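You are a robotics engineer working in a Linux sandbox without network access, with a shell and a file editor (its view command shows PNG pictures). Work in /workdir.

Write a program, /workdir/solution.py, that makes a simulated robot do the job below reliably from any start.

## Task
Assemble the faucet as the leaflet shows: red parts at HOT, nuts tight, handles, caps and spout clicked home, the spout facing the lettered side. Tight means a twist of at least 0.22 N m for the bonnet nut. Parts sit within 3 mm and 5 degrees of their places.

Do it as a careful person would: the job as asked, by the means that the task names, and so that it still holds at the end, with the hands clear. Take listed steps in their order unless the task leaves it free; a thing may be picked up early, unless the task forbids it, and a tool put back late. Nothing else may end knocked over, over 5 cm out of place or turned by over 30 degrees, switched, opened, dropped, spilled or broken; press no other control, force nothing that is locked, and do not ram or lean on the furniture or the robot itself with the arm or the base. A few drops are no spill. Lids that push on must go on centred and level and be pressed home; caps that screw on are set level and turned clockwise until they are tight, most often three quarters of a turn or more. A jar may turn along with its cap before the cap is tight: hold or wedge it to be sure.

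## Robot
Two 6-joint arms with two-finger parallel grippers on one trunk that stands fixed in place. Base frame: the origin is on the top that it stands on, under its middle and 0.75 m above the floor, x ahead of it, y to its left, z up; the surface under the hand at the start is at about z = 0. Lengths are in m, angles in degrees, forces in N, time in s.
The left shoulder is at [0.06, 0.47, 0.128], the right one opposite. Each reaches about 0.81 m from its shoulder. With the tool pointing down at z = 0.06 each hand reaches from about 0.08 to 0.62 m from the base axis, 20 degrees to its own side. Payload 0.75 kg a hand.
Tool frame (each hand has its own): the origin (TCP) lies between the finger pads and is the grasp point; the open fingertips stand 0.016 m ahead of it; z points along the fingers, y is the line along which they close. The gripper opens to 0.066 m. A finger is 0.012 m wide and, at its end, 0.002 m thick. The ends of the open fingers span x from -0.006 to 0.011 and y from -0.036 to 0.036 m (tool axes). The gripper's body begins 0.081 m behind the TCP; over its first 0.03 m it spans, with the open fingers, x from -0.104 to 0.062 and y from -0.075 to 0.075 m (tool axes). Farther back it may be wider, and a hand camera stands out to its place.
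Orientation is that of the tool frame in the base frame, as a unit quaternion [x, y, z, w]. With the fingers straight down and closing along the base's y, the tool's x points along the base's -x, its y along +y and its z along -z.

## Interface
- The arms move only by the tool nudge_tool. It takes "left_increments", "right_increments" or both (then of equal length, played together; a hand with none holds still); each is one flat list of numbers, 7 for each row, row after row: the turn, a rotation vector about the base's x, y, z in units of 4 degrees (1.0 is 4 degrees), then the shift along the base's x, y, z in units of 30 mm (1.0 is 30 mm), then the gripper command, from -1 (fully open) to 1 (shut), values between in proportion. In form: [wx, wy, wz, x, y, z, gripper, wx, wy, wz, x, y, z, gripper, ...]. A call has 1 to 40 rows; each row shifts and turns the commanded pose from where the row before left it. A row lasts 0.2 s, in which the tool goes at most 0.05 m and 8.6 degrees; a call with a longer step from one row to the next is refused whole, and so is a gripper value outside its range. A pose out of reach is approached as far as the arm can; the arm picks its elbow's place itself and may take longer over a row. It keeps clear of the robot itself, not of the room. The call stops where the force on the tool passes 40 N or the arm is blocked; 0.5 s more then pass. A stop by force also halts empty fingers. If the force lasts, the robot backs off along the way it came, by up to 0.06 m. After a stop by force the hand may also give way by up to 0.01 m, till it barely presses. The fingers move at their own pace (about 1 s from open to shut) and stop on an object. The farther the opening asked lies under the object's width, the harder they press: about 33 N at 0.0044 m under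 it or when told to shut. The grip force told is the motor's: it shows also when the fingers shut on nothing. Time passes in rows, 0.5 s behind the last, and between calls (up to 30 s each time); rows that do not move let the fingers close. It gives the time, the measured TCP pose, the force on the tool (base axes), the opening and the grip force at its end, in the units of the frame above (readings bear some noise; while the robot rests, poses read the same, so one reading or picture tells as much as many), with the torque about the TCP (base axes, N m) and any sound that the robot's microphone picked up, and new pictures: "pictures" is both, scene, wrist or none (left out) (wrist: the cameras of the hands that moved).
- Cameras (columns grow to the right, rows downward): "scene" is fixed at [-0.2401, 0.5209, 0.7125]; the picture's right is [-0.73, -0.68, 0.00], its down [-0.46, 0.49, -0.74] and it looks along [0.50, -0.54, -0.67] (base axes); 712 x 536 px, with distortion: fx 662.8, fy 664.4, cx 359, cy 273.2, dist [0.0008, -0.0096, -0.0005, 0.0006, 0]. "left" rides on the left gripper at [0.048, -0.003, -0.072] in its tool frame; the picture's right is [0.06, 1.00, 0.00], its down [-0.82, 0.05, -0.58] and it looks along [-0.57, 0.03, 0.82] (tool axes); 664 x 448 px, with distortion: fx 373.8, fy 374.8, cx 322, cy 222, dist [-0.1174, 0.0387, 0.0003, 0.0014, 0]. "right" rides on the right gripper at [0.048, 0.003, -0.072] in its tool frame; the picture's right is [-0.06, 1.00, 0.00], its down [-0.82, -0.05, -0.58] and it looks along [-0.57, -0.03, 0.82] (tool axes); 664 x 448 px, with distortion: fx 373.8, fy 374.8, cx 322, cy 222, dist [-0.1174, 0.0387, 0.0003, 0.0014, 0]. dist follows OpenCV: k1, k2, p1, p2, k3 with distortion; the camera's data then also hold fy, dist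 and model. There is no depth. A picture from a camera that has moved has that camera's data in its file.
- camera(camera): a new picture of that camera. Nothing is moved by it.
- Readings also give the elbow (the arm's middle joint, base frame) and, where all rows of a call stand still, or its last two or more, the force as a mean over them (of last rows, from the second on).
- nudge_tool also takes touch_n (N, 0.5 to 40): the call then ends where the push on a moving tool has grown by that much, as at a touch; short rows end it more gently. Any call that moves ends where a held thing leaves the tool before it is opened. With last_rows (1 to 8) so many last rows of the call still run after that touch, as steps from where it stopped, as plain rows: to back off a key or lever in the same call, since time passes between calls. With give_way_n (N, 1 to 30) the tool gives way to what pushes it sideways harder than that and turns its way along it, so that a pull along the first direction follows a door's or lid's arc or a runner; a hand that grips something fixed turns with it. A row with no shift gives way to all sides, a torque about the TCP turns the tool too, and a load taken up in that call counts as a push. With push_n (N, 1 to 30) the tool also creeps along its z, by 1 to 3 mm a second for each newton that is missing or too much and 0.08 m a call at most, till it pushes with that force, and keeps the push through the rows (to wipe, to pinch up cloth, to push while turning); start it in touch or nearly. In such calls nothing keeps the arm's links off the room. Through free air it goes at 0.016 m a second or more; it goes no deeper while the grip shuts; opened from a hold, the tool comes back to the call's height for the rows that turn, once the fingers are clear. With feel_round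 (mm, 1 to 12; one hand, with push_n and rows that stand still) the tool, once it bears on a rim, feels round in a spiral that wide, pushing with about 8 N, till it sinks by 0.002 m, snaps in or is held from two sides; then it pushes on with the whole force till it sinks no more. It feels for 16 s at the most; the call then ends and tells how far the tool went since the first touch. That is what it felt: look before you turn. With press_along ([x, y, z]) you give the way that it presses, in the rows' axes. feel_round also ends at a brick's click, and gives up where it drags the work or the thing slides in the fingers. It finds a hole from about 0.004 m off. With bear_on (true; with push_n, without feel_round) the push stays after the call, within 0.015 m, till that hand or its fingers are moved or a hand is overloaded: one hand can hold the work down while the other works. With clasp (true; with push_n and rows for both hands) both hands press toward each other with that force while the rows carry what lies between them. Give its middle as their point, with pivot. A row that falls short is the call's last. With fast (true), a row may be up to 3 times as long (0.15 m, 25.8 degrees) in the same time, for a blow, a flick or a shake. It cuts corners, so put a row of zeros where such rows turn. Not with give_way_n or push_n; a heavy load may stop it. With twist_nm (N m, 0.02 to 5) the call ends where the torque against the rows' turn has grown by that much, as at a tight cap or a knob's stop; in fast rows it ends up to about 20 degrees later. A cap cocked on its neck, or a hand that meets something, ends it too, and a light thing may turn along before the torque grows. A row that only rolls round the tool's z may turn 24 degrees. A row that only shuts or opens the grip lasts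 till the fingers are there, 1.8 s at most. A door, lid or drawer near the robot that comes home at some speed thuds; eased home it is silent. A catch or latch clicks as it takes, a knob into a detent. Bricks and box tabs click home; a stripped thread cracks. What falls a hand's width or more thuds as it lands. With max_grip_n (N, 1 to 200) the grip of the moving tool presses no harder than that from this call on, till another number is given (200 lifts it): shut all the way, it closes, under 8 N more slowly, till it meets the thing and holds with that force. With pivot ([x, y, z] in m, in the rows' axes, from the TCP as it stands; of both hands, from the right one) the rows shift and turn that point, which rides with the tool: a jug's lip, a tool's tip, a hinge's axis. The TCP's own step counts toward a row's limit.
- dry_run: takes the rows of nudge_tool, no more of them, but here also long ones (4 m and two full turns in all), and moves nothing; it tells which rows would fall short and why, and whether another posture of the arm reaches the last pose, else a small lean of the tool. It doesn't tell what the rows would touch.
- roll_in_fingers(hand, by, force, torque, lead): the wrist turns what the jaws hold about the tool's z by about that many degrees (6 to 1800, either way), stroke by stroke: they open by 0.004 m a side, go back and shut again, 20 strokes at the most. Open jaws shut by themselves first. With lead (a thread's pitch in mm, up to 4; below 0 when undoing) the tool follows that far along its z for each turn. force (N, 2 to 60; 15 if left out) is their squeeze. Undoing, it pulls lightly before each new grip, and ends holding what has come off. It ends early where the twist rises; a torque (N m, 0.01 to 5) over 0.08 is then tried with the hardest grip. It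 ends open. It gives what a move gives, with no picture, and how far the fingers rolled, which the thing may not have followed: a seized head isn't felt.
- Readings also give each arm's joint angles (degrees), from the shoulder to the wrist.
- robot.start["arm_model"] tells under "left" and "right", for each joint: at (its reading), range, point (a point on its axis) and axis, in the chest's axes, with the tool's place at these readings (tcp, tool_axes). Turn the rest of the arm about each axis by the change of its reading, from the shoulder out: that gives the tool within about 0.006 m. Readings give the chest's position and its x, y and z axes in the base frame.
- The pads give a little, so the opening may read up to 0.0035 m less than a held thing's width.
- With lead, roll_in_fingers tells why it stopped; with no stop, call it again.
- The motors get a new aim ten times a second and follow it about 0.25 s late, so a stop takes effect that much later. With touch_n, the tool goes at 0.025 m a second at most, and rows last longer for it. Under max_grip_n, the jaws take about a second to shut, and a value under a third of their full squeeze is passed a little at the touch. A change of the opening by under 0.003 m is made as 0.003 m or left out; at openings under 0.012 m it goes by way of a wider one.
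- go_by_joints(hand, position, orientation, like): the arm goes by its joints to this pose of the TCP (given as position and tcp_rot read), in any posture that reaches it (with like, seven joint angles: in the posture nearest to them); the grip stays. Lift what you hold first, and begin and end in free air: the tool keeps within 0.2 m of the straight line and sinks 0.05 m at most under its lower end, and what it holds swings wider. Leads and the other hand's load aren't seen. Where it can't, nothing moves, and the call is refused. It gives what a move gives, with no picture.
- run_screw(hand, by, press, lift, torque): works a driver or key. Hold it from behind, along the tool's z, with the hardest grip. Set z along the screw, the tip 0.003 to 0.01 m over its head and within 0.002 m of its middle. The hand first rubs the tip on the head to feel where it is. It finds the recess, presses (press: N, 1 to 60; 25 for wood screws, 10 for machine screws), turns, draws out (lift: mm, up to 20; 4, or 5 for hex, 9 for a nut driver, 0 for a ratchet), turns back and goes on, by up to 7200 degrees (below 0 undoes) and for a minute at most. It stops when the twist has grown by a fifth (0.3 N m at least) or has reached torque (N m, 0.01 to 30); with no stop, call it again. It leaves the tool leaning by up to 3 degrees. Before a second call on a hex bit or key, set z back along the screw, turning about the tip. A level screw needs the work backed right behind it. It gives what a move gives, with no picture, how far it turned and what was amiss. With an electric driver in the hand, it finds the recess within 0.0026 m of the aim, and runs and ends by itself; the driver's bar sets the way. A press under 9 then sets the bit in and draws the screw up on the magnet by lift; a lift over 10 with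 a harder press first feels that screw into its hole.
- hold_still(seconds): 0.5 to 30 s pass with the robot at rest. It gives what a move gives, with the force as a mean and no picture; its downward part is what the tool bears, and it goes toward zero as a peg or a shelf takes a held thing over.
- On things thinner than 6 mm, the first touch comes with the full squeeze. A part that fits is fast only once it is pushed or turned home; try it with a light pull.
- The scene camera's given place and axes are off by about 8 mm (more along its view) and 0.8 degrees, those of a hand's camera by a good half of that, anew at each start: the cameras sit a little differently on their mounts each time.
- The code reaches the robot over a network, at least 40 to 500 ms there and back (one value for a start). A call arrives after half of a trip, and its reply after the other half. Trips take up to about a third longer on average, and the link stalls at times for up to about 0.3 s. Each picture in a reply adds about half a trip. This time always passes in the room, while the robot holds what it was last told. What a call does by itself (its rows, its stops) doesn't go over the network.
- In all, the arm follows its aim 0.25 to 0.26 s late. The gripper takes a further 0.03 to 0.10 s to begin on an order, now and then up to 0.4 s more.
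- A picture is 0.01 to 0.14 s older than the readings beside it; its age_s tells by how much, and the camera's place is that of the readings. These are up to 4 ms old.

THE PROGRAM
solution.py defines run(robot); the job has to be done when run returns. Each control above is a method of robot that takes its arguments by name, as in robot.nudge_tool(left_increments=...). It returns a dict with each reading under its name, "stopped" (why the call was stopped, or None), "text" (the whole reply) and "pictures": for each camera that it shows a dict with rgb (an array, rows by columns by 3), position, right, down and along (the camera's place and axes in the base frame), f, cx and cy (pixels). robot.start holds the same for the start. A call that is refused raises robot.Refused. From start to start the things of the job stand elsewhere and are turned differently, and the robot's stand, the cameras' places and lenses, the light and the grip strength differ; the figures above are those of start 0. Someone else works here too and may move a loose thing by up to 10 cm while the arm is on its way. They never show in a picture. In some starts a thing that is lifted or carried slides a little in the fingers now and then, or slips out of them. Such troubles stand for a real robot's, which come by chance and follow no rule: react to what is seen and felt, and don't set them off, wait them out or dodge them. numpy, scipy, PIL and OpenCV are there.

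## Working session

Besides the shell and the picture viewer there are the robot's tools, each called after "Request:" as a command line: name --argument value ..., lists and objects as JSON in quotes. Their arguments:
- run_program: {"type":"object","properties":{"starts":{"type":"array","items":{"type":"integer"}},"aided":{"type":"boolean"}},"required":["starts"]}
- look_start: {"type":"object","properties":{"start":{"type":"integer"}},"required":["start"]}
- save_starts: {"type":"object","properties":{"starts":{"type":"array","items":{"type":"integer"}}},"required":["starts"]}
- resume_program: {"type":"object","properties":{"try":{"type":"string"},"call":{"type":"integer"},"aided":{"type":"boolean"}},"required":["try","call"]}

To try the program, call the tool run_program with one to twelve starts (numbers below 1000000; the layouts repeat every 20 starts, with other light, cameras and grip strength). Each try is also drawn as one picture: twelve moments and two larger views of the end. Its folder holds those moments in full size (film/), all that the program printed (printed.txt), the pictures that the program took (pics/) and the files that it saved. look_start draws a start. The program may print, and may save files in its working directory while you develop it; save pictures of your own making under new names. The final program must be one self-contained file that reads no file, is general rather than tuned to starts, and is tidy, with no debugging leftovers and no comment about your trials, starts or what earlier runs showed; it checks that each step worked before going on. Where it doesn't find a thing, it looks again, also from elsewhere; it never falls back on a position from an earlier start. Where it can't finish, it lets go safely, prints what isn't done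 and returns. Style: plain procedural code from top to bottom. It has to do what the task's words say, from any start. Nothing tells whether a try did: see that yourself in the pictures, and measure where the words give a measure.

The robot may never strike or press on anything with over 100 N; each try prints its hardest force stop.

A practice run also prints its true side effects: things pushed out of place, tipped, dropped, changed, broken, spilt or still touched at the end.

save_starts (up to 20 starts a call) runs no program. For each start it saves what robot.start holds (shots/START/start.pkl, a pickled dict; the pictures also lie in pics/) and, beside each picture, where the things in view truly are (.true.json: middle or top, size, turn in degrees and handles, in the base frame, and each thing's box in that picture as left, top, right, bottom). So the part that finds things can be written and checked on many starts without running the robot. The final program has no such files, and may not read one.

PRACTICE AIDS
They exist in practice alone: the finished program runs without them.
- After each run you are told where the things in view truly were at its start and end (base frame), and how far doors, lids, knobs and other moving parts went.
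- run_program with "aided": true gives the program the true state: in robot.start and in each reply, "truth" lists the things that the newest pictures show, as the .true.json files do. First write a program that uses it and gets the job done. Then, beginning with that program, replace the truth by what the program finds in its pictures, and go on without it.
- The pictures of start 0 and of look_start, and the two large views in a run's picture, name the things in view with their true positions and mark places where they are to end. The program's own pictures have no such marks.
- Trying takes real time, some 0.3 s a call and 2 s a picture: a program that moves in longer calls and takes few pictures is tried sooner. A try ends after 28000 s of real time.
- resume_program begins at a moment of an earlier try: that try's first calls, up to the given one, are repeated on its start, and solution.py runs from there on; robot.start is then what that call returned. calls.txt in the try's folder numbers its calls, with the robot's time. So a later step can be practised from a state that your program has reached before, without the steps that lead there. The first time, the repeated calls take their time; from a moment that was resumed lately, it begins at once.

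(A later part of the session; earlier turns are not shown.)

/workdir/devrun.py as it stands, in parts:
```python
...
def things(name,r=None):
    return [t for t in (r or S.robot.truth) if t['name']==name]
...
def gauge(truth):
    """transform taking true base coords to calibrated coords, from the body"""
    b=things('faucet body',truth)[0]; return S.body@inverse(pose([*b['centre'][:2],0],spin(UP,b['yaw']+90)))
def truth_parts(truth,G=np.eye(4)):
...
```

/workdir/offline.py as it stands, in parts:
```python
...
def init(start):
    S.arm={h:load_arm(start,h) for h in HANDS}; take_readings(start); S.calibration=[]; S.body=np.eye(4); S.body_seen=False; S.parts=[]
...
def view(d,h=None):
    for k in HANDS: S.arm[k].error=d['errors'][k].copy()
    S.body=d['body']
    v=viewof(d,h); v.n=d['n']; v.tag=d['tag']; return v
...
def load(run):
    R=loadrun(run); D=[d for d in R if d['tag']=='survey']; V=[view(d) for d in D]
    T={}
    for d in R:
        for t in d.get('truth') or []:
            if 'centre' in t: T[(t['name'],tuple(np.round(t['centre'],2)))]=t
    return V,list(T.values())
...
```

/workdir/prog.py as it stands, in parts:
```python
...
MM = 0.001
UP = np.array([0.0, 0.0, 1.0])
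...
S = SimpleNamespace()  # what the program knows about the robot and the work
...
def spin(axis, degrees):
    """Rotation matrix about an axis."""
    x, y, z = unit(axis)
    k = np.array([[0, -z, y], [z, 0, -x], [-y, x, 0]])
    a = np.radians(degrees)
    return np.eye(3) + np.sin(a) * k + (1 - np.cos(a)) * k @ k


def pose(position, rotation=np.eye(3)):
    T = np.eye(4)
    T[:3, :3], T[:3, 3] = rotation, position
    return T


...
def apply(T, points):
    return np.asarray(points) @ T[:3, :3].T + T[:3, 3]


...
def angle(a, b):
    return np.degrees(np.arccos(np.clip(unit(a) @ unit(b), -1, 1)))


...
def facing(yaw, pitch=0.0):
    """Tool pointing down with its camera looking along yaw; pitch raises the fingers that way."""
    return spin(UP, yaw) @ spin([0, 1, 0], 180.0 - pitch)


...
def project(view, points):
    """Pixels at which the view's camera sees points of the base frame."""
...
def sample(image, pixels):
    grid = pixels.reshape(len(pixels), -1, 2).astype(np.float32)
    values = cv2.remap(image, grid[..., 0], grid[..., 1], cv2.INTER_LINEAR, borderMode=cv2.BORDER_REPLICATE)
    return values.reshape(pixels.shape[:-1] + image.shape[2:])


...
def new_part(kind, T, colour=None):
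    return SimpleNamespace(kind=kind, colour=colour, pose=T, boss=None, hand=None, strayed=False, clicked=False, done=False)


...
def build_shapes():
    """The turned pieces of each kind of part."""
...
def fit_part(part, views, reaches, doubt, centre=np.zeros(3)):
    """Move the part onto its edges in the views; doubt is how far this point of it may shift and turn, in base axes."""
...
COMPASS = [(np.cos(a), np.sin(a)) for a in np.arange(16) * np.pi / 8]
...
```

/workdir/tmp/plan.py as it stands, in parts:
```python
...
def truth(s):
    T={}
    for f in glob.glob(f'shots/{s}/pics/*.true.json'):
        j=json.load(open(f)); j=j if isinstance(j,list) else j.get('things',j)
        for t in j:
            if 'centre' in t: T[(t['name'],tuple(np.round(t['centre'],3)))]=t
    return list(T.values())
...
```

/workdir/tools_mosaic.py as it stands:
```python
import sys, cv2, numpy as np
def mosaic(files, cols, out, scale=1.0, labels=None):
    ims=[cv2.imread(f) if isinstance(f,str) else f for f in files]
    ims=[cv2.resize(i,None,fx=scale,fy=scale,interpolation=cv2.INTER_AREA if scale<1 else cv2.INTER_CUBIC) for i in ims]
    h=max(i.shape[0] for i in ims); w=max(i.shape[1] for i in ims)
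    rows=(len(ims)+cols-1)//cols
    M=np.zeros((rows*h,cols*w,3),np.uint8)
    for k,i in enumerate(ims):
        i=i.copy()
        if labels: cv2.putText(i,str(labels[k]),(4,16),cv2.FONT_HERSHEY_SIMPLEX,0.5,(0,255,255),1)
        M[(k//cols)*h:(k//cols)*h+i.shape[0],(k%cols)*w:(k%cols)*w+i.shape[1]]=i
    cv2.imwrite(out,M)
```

View /workdir/tmp/a.png

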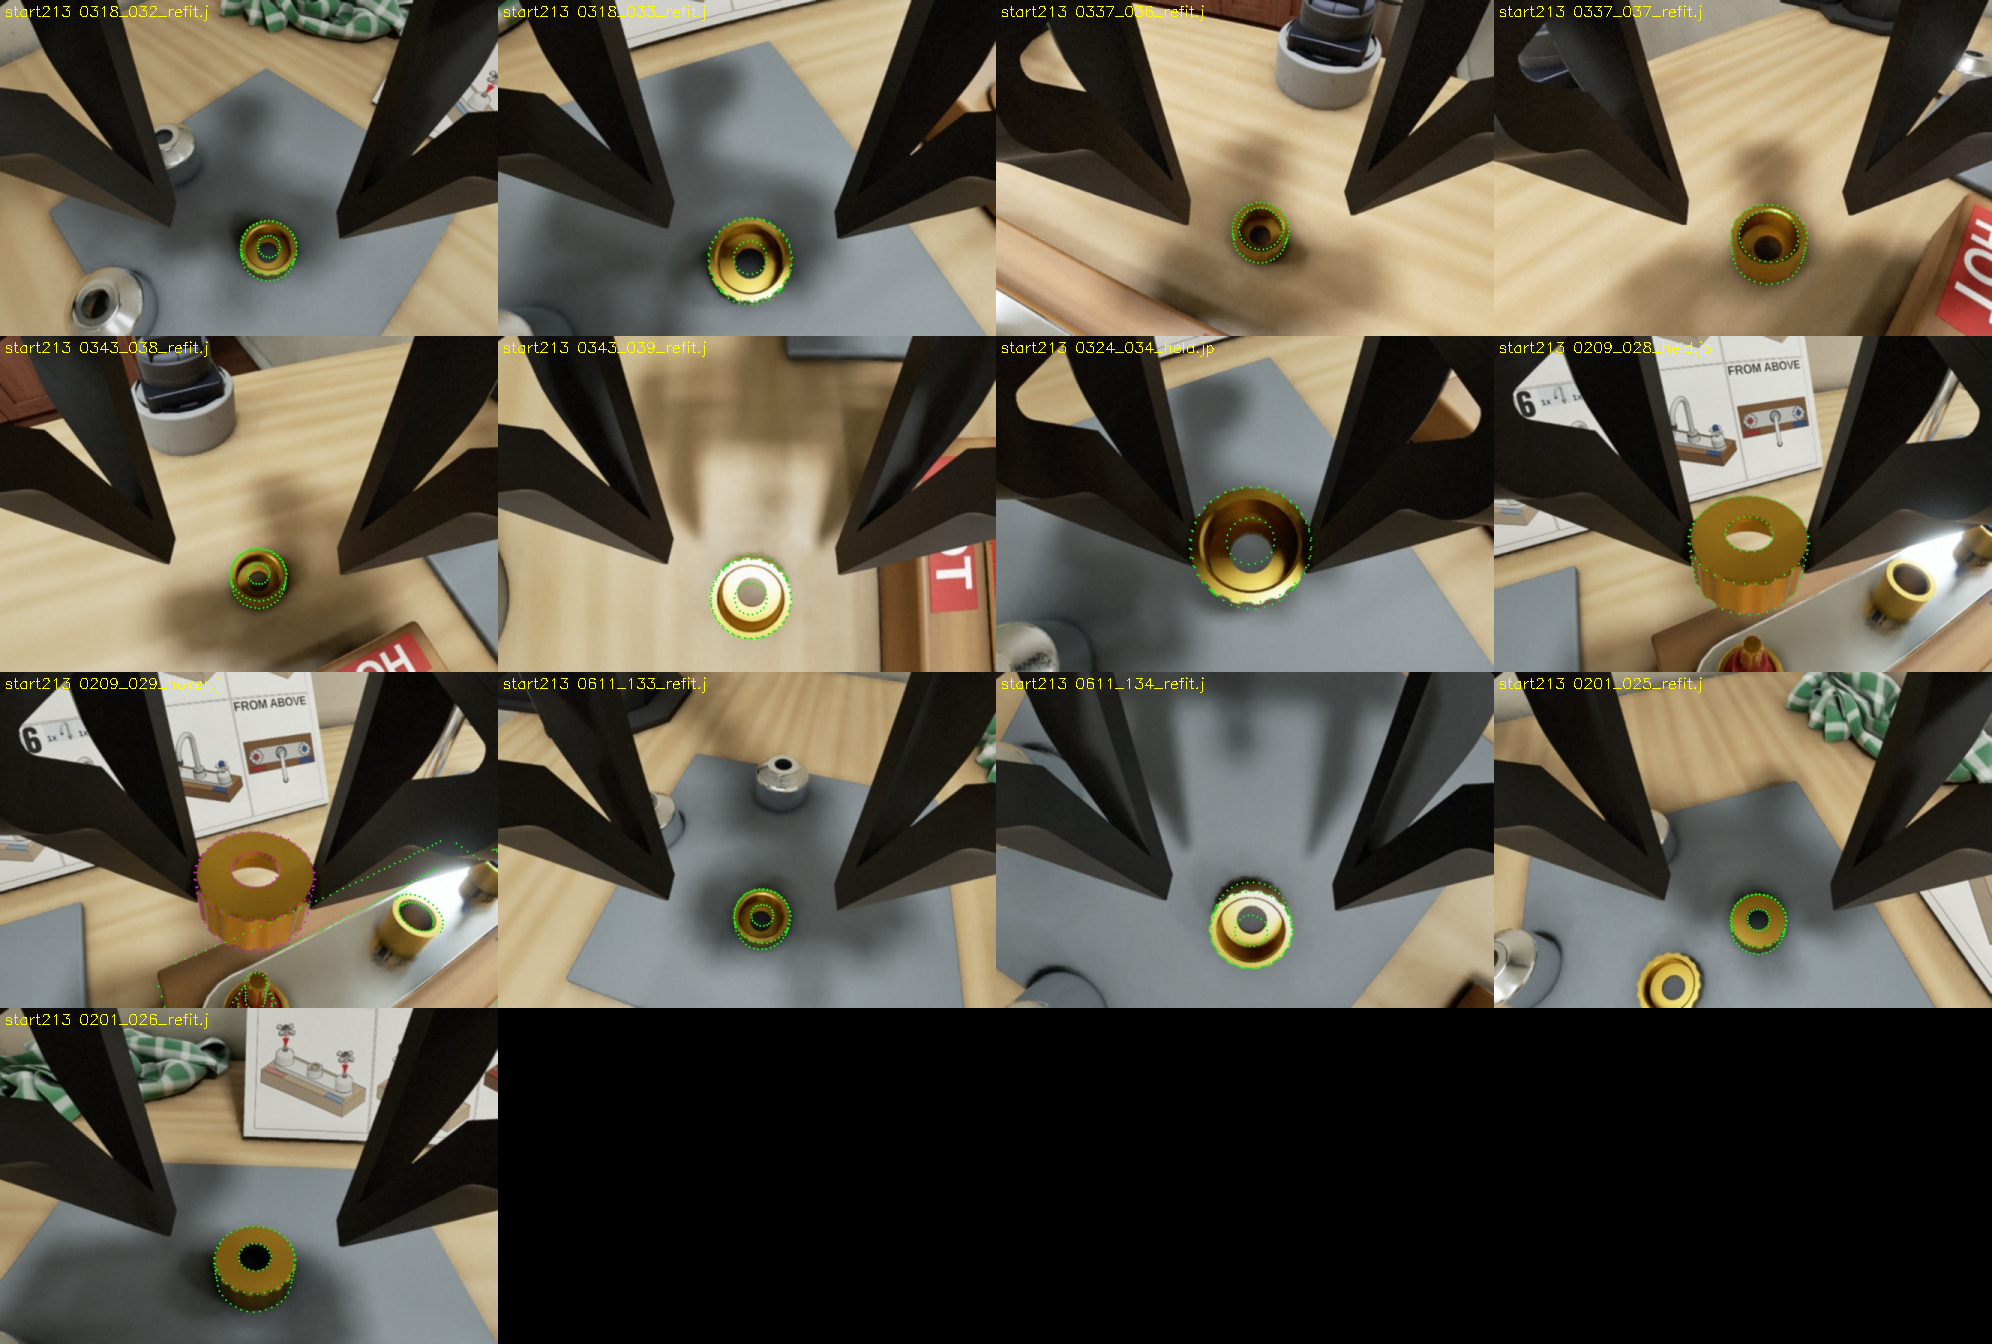

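```bash
cd /workdir && cat src/30_see.py
```

```text
# ---------------------------------------------------------------- pictures and edges

ANY = (0.0, 0.0, 0.0)  # an edge whose colours on either side are not known
FINGER = np.array([[-1.39, -0.07, 16.36], [6.0, -0.07, 16.35], [-25.48, 6.73, -50.05],
                   [8.54, 1.85, 16.0], [16.06, 18.78, -21.79]]) * MM


def project(view, points):
    """Pixels at which the view's camera sees points of the base frame."""
    X = (np.asarray(points) - view.camera[:3, 3]) @ view.camera[:3, :3]
    depth = np.maximum(X[..., 2], 1e-3)
    x, y = X[..., 0] / depth, X[..., 1] / depth
    k1, k2, p1, p2, k3 = view.dist
    r = np.minimum(x * x + y * y, 2.0)
    gain = 1 + r * (k1 + r * (k2 + r * k3))
    x, y = x * gain + 2 * p1 * x * y + p2 * (r + 2 * x * x), y * gain + p1 * (r + 2 * y * y) + 2 * p2 * x * y
    return np.stack([view.K[0, 0] * x + view.K[0, 2], view.K[1, 1] * y + view.K[1, 2]], -1)


def on_level(view, pixels, z):
    """Where the rays through these pixels meet the level z."""
    flat = cv2.undistortPointsIter(np.asarray(pixels, float).reshape(-1, 1, 2), view.K, view.dist,
                                   None, None, (3, 20, 1e-7)).reshape(-1, 2)
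    rays = np.c_[flat, np.ones(len(flat))] @ view.camera[:3, :3].T
    return view.camera[:3, 3] + rays * ((z - view.camera[2, 3]) / np.minimum(rays[:, 2], -1e-3))[:, None]


def sample(image, pixels):
    grid = pixels.reshape(len(pixels), -1, 2).astype(np.float32)
    values = cv2.remap(image, grid[..., 0], grid[..., 1], cv2.INTER_LINEAR, borderMode=cv2.BORDER_REPLICATE)
    return values.reshape(pixels.shape[:-1] + image.shape[2:])


def in_sight(view, pixels):
    """Which pixels lie in the picture and are not covered by the fingers or what they hold."""
    rows, columns = view.covered.shape
    u = np.clip(np.rint(pixels[..., 0]).astype(int), 0, columns - 1)
    v = np.clip(np.rint(pixels[..., 1]).astype(int), 0, rows - 1)
    return view.covered[v, u] == 0


def place_camera(view):
    """Set the view's camera pose and the fingers' outline from the present calibration."""
    view.tool = tool_pose(view.hand, view.q)
    view.camera = view.tool @ camera_mount(view.hand)
    view.covered = np.full(view.lab.shape[:2], 255, np.uint8)
    view.covered[4:-4, 4:-4] = 0
    tip, corner, inner, outer_tip, outer = FINGER
    beyond = outer + 0.45 * (outer - outer_tip)
    outline = np.array([inner + 0.3 * (inner - tip), tip, corner, outer_tip, beyond,
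                        [0.021, 0.06, -0.043], [0.0, 0.06, -0.075]])
    dense = np.concatenate([np.linspace(a, b, 12) for a, b in zip(outline, np.roll(outline, -1, 0))])
    for side in (1, -1):
        pixels = project(view, apply(view.tool, (dense + [0, view.width / 2, 0]) * [1, side, 1]))
        polygon = [np.rint(np.clip(pixels, -2000, 2000)).astype(np.int32)]
        cv2.fillPoly(view.covered, polygon, 255)
        cv2.polylines(view.covered, polygon, True, 255, 7)
    return view


def plain_view(picture, **more):
    """A picture in Lab colours, with its lens."""
    smooth = cv2.GaussianBlur(picture["rgb"].astype(np.float32) / 255, (0, 0), 0.8)
    K = np.array([[picture["f"], 0, picture["cx"]], [0, picture["fy"], picture["cy"]], [0, 0, 1]])
    return SimpleNamespace(K=K, dist=np.array(picture["dist"], float), lab=cv2.cvtColor(smooth, cv2.COLOR_RGB2Lab), **more)


def make_view(hand, picture):
    arm = S.arm[hand]
    return place_camera(plain_view(picture, hand=hand, q=arm.q.copy(), width=arm.width))


def look(hand):
    """A new picture from a hand's camera, taken at rest."""
    reply = stay(hand, pictures="wrist")
    pictures = reply["pictures"] if hand in reply["pictures"] else S.robot.camera(camera=hand)["pictures"]
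    return make_view(hand, pictures[hand])


def line_edge(a, b, count, outward, colour):
    """Rows of [point, tangent, outward direction, change of Lab colour going outward] along a line."""
    a, b = np.array(a, float), np.array(b, float)
    points = a + ((np.arange(count) + 0.5) / count)[:, None] * (b - a)
    return np.c_[points, np.tile([*unit(b - a), *outward, *colour], (count, 1))]


def ring_edge(centre, radius, count, colour):
    """The same round a level circle."""
    a = np.arange(count) * 2 * np.pi / count
    out = np.c_[np.cos(a), np.sin(a), 0 * a]
    return np.c_[centre + radius * out, -out[:, 1], out[:, 0], 0 * a, out, np.tile(colour, (count, 1))]


def carried(T, edges):
    R = T[:3, :3].T
    return np.c_[apply(T, edges[:, :3]), edges[:, 3:6] @ R, edges[:, 6:9] @ R, edges[:, 9:]]


def edge_pixels(view, edges):
    """Pixels of edge points and their outward normals in the picture."""
    pixels = project(view, edges[:, :3])
    along = unit(project(view, edges[:, :3] + 1e-4 * edges[:, 3:6]) - pixels)
    normals = np.c_[-along[:, 1], along[:, 0]]
    outward = project(view, edges[:, :3] + 1e-4 * edges[:, 6:9]) - pixels
    return pixels, normals * np.where((outward * normals).sum(1) < 0, -1, 1)[:, None]


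def match_edges(view, edges, reach, masked=True):
    """Look for each edge point along its normal, up to reach pixels away."""
    pixels, normals = edge_pixels(view, edges)
    rows, columns = view.covered.shape
    inside = (pixels > 4).all(1) & (pixels < [columns - 5, rows - 5]).all(1)
    seen = in_sight(view, pixels) if masked else inside
    edges, pixels, normals = edges[seen], pixels[seen], normals[seen]
    if len(edges) == 0:
        return SimpleNamespace(points=np.zeros((0, 3)), pixels=pixels, normals=normals, weight=np.zeros(0), tried=0)
    s = np.arange(-reach - 1, reach + 1.01, 0.5)
    along = np.c_[-normals[:, 1], normals[:, 0]]
    grid = (pixels[:, None, None] + s[None, :, None, None] * normals[:, None, None]
            + np.array([-1.0, 0.0, 1.0])[None, None, :, None] * along[:, None, None])
    profile = sample(view.lab, grid).mean(2)
    change, s = profile[:, 2:] - profile[:, :-2], s[1:-1]
    colour = edges[:, None, 9:]
    strength = np.where(colour.any(2), (change * colour).sum(2), np.linalg.norm(change, axis=2))
    a, b, c = strength[:, :-2], strength[:, 1:-1], strength[:, 2:]
    merit = np.where((b >= a) & (b >= c), np.sqrt(np.maximum(b, 0)), 0) * np.exp(-0.7 * (s[1:-1] / reach) ** 2)
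    k, i = merit.argmax(1), np.arange(len(edges))
    a, b, c = a[i, k], b[i, k], c[i, k]
    offset = s[k + 1] + 0.25 * (a - c) / np.minimum(a - 2 * b + c, -1e-6)
    found = pixels + np.clip(offset, -reach, reach)[:, None] * normals
    good = (merit[i, k] > 0) & (b > 1.2) & (in_sight(view, found) | (not masked))
    return SimpleNamespace(points=edges[good, :3], pixels=found[good], normals=normals[good],
                           weight=np.minimum(b[good] / 4, 1.0), tried=len(edges))


def misfit(view, match, points, scale):
    """Distances in pixels of points from their edges, the gradients of these, and robust weights."""
    pixels = project(view, points)
    residual = ((pixels - match.pixels) * match.normals).sum(1)
    moved = project(view, points[None] + 1e-5 * np.eye(3)[:, None])
    gradient = ((moved - pixels) * match.normals).sum(2).T / 1e-5
    return residual, gradient, match.weight / (1 + (residual / scale) ** 2)
```

```bash
cd /workdir && cat > tmp/nutdata.py <<'EOF'
import sys,re,os; sys.path.insert(0,'/workdir')
from offline import *
def cases(runs,kind='nut',pat='refit|examine'):
    for run in runs:
        L=[l for l in open(f'runs/{run}/dev.txt')]
        files=sorted(int(f[:4]) for f in os.listdir(f'runs/{run}/rec'))
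        ld=lambda n:pickle.load(open(f'runs/{run}/rec/{n:04d}.pkl','rb'))
        init(ld(0)); S.scenery=[]; S.shapes=build_shapes()
        ck=[f for f in os.listdir(f'runs/{run}') if f.startswith('ck_')]
        if ck: vars(S).update(pickle.load(open(f'runs/{run}/{ck[0]}','rb'))['state'])
        for l in L:
            m=re.match(r'\[(\d+) t\d+\] (refit) %s'%kind,l) or re.match(r"\[(\d+) t\d+\] (examine) \[[^]]*\] \[\('%s'"%kind,l)
            if not m or not re.match(pat,m[2]): continue
            n=int(m[1]); ns=[k for k in files if k<=n][-(2 if m[2]=='refit' else 3):]
            D=[ld(k) for k in ns]
            if any('scene' in d['pictures'] and len(d['pictures'])==1 for d in D): continue
            V=[view(d) for d in D]; T=D[-1]['truth']
            if not T or not things('faucet body',T): continue
            c=[q for q in truth_parts(T,gauge(T)) if q.kind==kind.split()[-1]]
            if not c: continue
            ray=V[-1].camera[:3,2]
            q=min(c,key=lambda q:angle(q.centre-V[-1].camera[:3,3],V[-1].tool[:3,:3]@spin([0,-1,0],20)[:,2]))
            yield run,n,m[2],V,q
EOF
cat > tmp/t.py <<'EOF'
import sys; sys.path.insert(0,'/workdir/tmp')
from nutdata import *
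def stepped(views,part):
    face=pose(apply(part.pose,16*MM*UP*(part.pose[2,2]>0)),part.pose[:3,:3]); ring=np.c_[COMPASS,np.zeros(16)]
    return [float(np.median(np.linalg.norm(sample(v.lab,project(v,apply(face,0.0163*ring)))-sample(v.lab,project(v,apply(face,0.0125*ring))),axis=1)).round(1)) for v in views]
runs=[r for r in sorted(os.listdir('runs')) if r.startswith('043_') or r in('042_start210','042_start205')]
k=0
for run,n,what,V,q in cases(runs):
    tilt=q.truth['tilt']
    if 30<tilt<150: continue
    k+=1
    if run=='043_start213' and 440<n<720 and k%4: continue
    out=[]
    for R in (np.eye(3),facing(0)):
        T=pose(q.centre-R[:,2]*0.008,R); p=new_part('nut',T); sh=fit_part(p,V,(14,9,6,4,3,3),[0.01,0.01,0.004,1e-3,1e-3,.25]); out.append((round(float(p.evidence)),stepped(V,p)))
    print(run[9:],n,what,tilt,out,flush=True)
EOF
timeout 560 python3 - < tmp/t.py
```

```text
205 61 refit 0 [(106, [3.5999999046325684, 3.0999999046325684]), (6, [3.299999952316284, 2.200000047683716])]
205 75 examine 0 [(173, [6.099999904632568, 4.800000190734863, 4.599999904632568]), (23, [5.5, 4.300000190734863, 4.300000190734863])]
205 79 refit 0 [(97, [1.7999999523162842, 5.199999809265137]), (16, [1.7000000476837158, 5.199999809265137])]
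205 107 refit 0 [(124, [1.600000023841858, 2.5]), (30, [1.7999999523162842, 2.0999999046325684])]
205 122 examine 0 [(143, [8.0, 6.5, 4.800000190734863]), (34, [7.900000095367432, 6.0, 5.699999809265137])]
205 129 examine 0 [(142, [2.0999999046325684, 2.4000000953674316, 3.5]), (16, [2.0999999046325684, 2.0999999046325684, 3.5])]
205 133 refit 0 [(82, [2.700000047683716, 3.700000047683716]), (12, [3.0999999046325684, 3.0999999046325684])]
210 62 refit 0 [(137, [7.900000095367432, 3.299999952316284]), (32, [8.0, 3.700000047683716])]
210 81 examine 0 [(125, [3.700000047683716, 4.800000190734863, 0.8999999761581421]), (38, [3.9000000953674316, 4.400000095367432, 0.699999988079071])]
210 127 examine 180 [(94, [24.5, 15.800000190734863, 14.100000381469727]), (85, [24.600000381469727, 17.5, 15.800000190734863])]
210 131 refit 180 [(45, [22.299999237060547, 21.700000762939453]), (54, [26.799999237060547, 30.200000762939453])]
210 135 refit 180 [(42, [24.399999618530273, 67.19999694824219]), (46, [21.299999237060547, 60.900001525878906])]
210 139 refit 180 [(32, [18.899999618530273, 29.200000762939453]), (50, [23.600000381469727, 31.299999237060547])]
210 144 refit 180 [(6, [20.700000762939453, 15.699999809265137]), (30, [25.799999237060547, 30.600000381469727])]
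210 185 refit 0 [(97, [1.2000000476837158, 0.699999988079071]), (23, [1.2000000476837158, 0.699999988079071])]
210 201 examine 0 [(127, [4.0, 4.900000095367432, 0.800000011920929]), (39, [3.9000000953674316, 4.900000095367432, 0.6000000238418579])]
210 205 refit 0 [(105, [5.400000095367432, 2.799999952316284]), (17, [5.199999809265137, 2.5999999046325684])]
212 187 refit 0 [(100, [1.7999999523162842, 1.899999976158142]), (17, [2.4000000953674316, 2.700000047683716])]
212 278 refit 0 [(94, [3.200000047683716, 4.199999809265137]), (15, [2.299999952316284, 3.5])]
212 297 refit 0 [(67, [1.100000023841858, 1.100000023841858]), (5, [1.2000000476837158, 1.2000000476837158])]
213 181 refit 0 [(97, [3.299999952316284, 1.899999976158142]), (12, [3.200000047683716, 1.899999976158142])]
213 197 examine 180 [(112, [34.20000076293945, 42.29999923706055, 18.100000381469727]), (83, [31.600000381469727, 40.79999923706055, 19.799999237060547])]
213 201 refit 0 [(92, [1.899999976158142, 0.800000011920929]), (-28, [5.599999904632568, 6.099999904632568])]
213 318 refit 180 [(46, [16.100000381469727, 29.100000381469727]), (44, [19.299999237060547, 28.700000762939453])]
213 337 refit 180 [(43, [28.0, 31.299999237060547]), (66, [27.0, 31.0])]
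213 343 refit 180 [(-26, [19.799999237060547, 31.299999237060547]), (22, [20.200000762939453, 5.0])]
213 348 refit 180 [(38, [24.700000762939453, 20.899999618530273]), (59, [26.899999618530273, 26.299999237060547])]
213 353 refit 180 [(29, [13.0, 80.9000015258789]), (22, [10.300000190734863, 81.80000305175781])]
213 358 refit 180 [(41, [28.899999618530273, 29.200000762939453]), (63, [29.399999618530273, 31.5])]
213 364 refit 180 [(20, [16.299999237060547, 4.199999809265137]), (19, [19.399999618530273, 10.399999618530273])]
213 381 examine 180 [(98, [30.0, 3.5, 36.599998474121094]), (102, [31.600000381469727, 4.699999809265137, 34.099998474121094])]
213 385 refit 180 [(38, [17.299999237060547, 24.5]), (43, [15.600000381469727, 19.899999618530273])]
213 404 refit 180 [(42, [23.0, 29.700000762939453]), (58, [27.799999237060547, 29.600000381469727])]
213 409 refit 180 [(16, [11.600000381469727, 77.5]), (9, [10.800000190734863, 77.4000015258789])]
213 414 refit 180 [(34, [30.399999618530273, 26.600000381469727]), (57, [31.799999237060547, 30.5])]
213 419 refit 180 [(27, [14.899999618530273, 66.80000305175781]), (18, [17.5, 71.5999984741211])]
213 424 refit 180 [(42, [28.600000381469727, 24.899999618530273]), (54, [30.5, 27.600000381469727])]
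213 429 refit 180 [(25, [9.199999809265137, 73.5999984741211]), (18, [7.400000095367432, 74.4000015258789])]
213 434 refit 180 [(-2, [24.299999237060547, 27.700000762939453]), (-15, [26.299999237060547, 22.799999237060547])]
213 445 refit 180 [(49, [37.599998474121094, 24.0]), (51, [37.20000076293945, 30.700000762939453])]
213 465 refit 180 [(40, [26.399999618530273, 18.700000762939453]), (60, [29.200000762939453, 25.200000762939453])]
213 485 refit 180 [(40, [26.700000762939453, 21.600000381469727]), (57, [24.600000381469727, 25.700000762939453])]
213 505 refit 180 [(37, [31.100000381469727, 28.399999618530273]), (57, [31.100000381469727, 30.200000762939453])]
213 527 refit 180 [(45, [25.200000762939453, 20.200000762939453]), (66, [25.600000381469727, 28.100000381469727])]
213 551 refit 180 [(11, [17.600000381469727, 10.800000190734863]), (-2, [16.700000762939453, 11.0])]
213 572 refit 180 [(-8, [17.700000762939453, 7.5]), (-15, [17.799999237060547, 11.199999809265137])]
213 592 refit 180 [(34, [65.30000305175781, 26.0]), (39, [66.5, 23.700000762939453])]
213 623 refit 180 [(31, [25.399999618530273, 20.299999237060547]), (33, [26.299999237060547, 20.799999237060547])]
213 768 refit 0 [(93, [1.100000023841858, 2.0999999046325684]), (9, [1.2999999523162842, 2.5999999046325684])]
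213 783 examine 0 [(85, [7.099999904632568, 1.7000000476837158, 5.0]), (34, [7.599999904632568, 1.399999976158142, 5.0])]
213 788 refit 0 [(85, [1.7000000476837158, 1.399999976158142]), (12, [1.7999999523162842, 1.399999976158142])]
214 184 refit 0 [(92, [2.0999999046325684, 1.7000000476837158]), (13, [3.0999999046325684, 1.100000023841858])]
214 275 refit 0 [(89, [3.0, 2.200000047683716]), (14, [2.799999952316284, 2.0999999046325684])]
214 294 refit 0 [(78, [0.8999999761581421, 0.8999999761581421]), (10, [1.100000023841858, 0.800000011920929])]
215 191 refit 0 [(113, [1.2000000476837158, 1.5]), (23, [1.2999999523162842, 1.399999976158142])]
215 306 refit 0 [(100, [2.799999952316284, 6.699999809265137]), (9, [2.799999952316284, 6.699999809265137])]
215 325 refit 0 [(85, [1.5, 0.800000011920929]), (16, [1.5, 0.800000011920929])]
216 189 refit 0 [(112, [1.7000000476837158, 2.0999999046325684]), (25, [2.5, 2.0])]
216 335 refit 0 [(97, [1.899999976158142, 2.700000047683716]), (-43, [25.600000381469727, 13.699999809265137])]
216 359 refit 0 [(83, [2.700000047683716, 1.100000023841858]), (4, [1.7000000476837158, 1.2999999523162842])]
217 263 refit 0 [(92, [2.700000047683716, 1.7999999523162842]), (11, [1.899999976158142, 1.399999976158142])]
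217 385 refit 0 [(90, [2.5, 1.399999976158142]), (15, [2.0999999046325684, 1.2000000476837158])]
217 405 refit 0 [(65, [0.800000011920929, 0.8999999761581421]), (-14, [0.699999988079071, 1.100000023841858])]
218 187 refit 0 [(90, [1.7000000476837158, 1.5]), (9, [1.399999976158142, 1.2000000476837158])]
218 308 refit 0 [(84, [1.2000000476837158, 1.0]), (10, [1.2000000476837158, 0.800000011920929])]
218 327 refit 0 [(56, [1.2000000476837158, 0.800000011920929]), (-6, [1.2000000476837158, 0.8999999761581421])]
219 179 refit 0 [(103, [2.200000047683716, 3.0]), (13, [2.0999999046325684, 2.5999999046325684])]
219 280 refit 0 [(92, [2.0, 2.5]), (11, [1.600000023841858, 1.7999999523162842])]
219 300 refit 0 [(91, [1.899999976158142, 1.7999999523162842]), (16, [2.0, 1.7000000476837158])]
221 226 refit 0 [(104, [2.799999952316284, 1.600000023841858]), (21, [2.799999952316284, 1.7999999523162842])]
221 346 refit 0 [(109, [3.299999952316284, 13.0]), (16, [3.299999952316284, 14.899999618530273])]
221 365 refit 0 [(66, [1.0, 0.800000011920929]), (-12, [1.100000023841858, 0.8999999761581421])]
226 158 refit 0 [(89, [2.0999999046325684, 7.300000190734863]), (5, [2.5999999046325684, 7.0])]
226 252 refit 0 [(91, [1.0, 4.0]), (11, [0.8999999761581421, 3.5])]
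226 271 refit 0 [(80, [1.899999976158142, 1.600000023841858]), (-5, [2.200000047683716, 1.0])]
227 160 refit 0 [(105, [1.7000000476837158, 5.0]), (16, [1.2000000476837158, 5.099999904632568])]
227 268 refit 0 [(112, [2.9000000953674316, 3.4000000953674316]), (20, [2.0, 3.4000000953674316])]
227 291 refit 0 [(91, [1.600000023841858, 2.0999999046325684]), (22, [1.600000023841858, 2.4000000953674316])]
231 201 refit 0 [(96, [3.5999999046325684, 1.7999999523162842]), (12, [3.799999952316284, 1.7000000476837158])]
231 216 examine 0 [(174, [2.299999952316284, 2.0, 3.0999999046325684]), (27, [2.700000047683716, 2.0, 2.9000000953674316])]
231 220 refit 0 [(92, [2.200000047683716, 1.899999976158142]), (7, [2.0999999046325684, 1.5])]
231 321 refit 0 [(93, [1.7000000476837158, 0.800000011920929]), (12, [1.600000023841858, 0.8999999761581421])]
231 342 refit 0 [(87, [0.8999999761581421, 0.699999988079071]), (5, [0.800000011920929, 0.699999988079071])]
```

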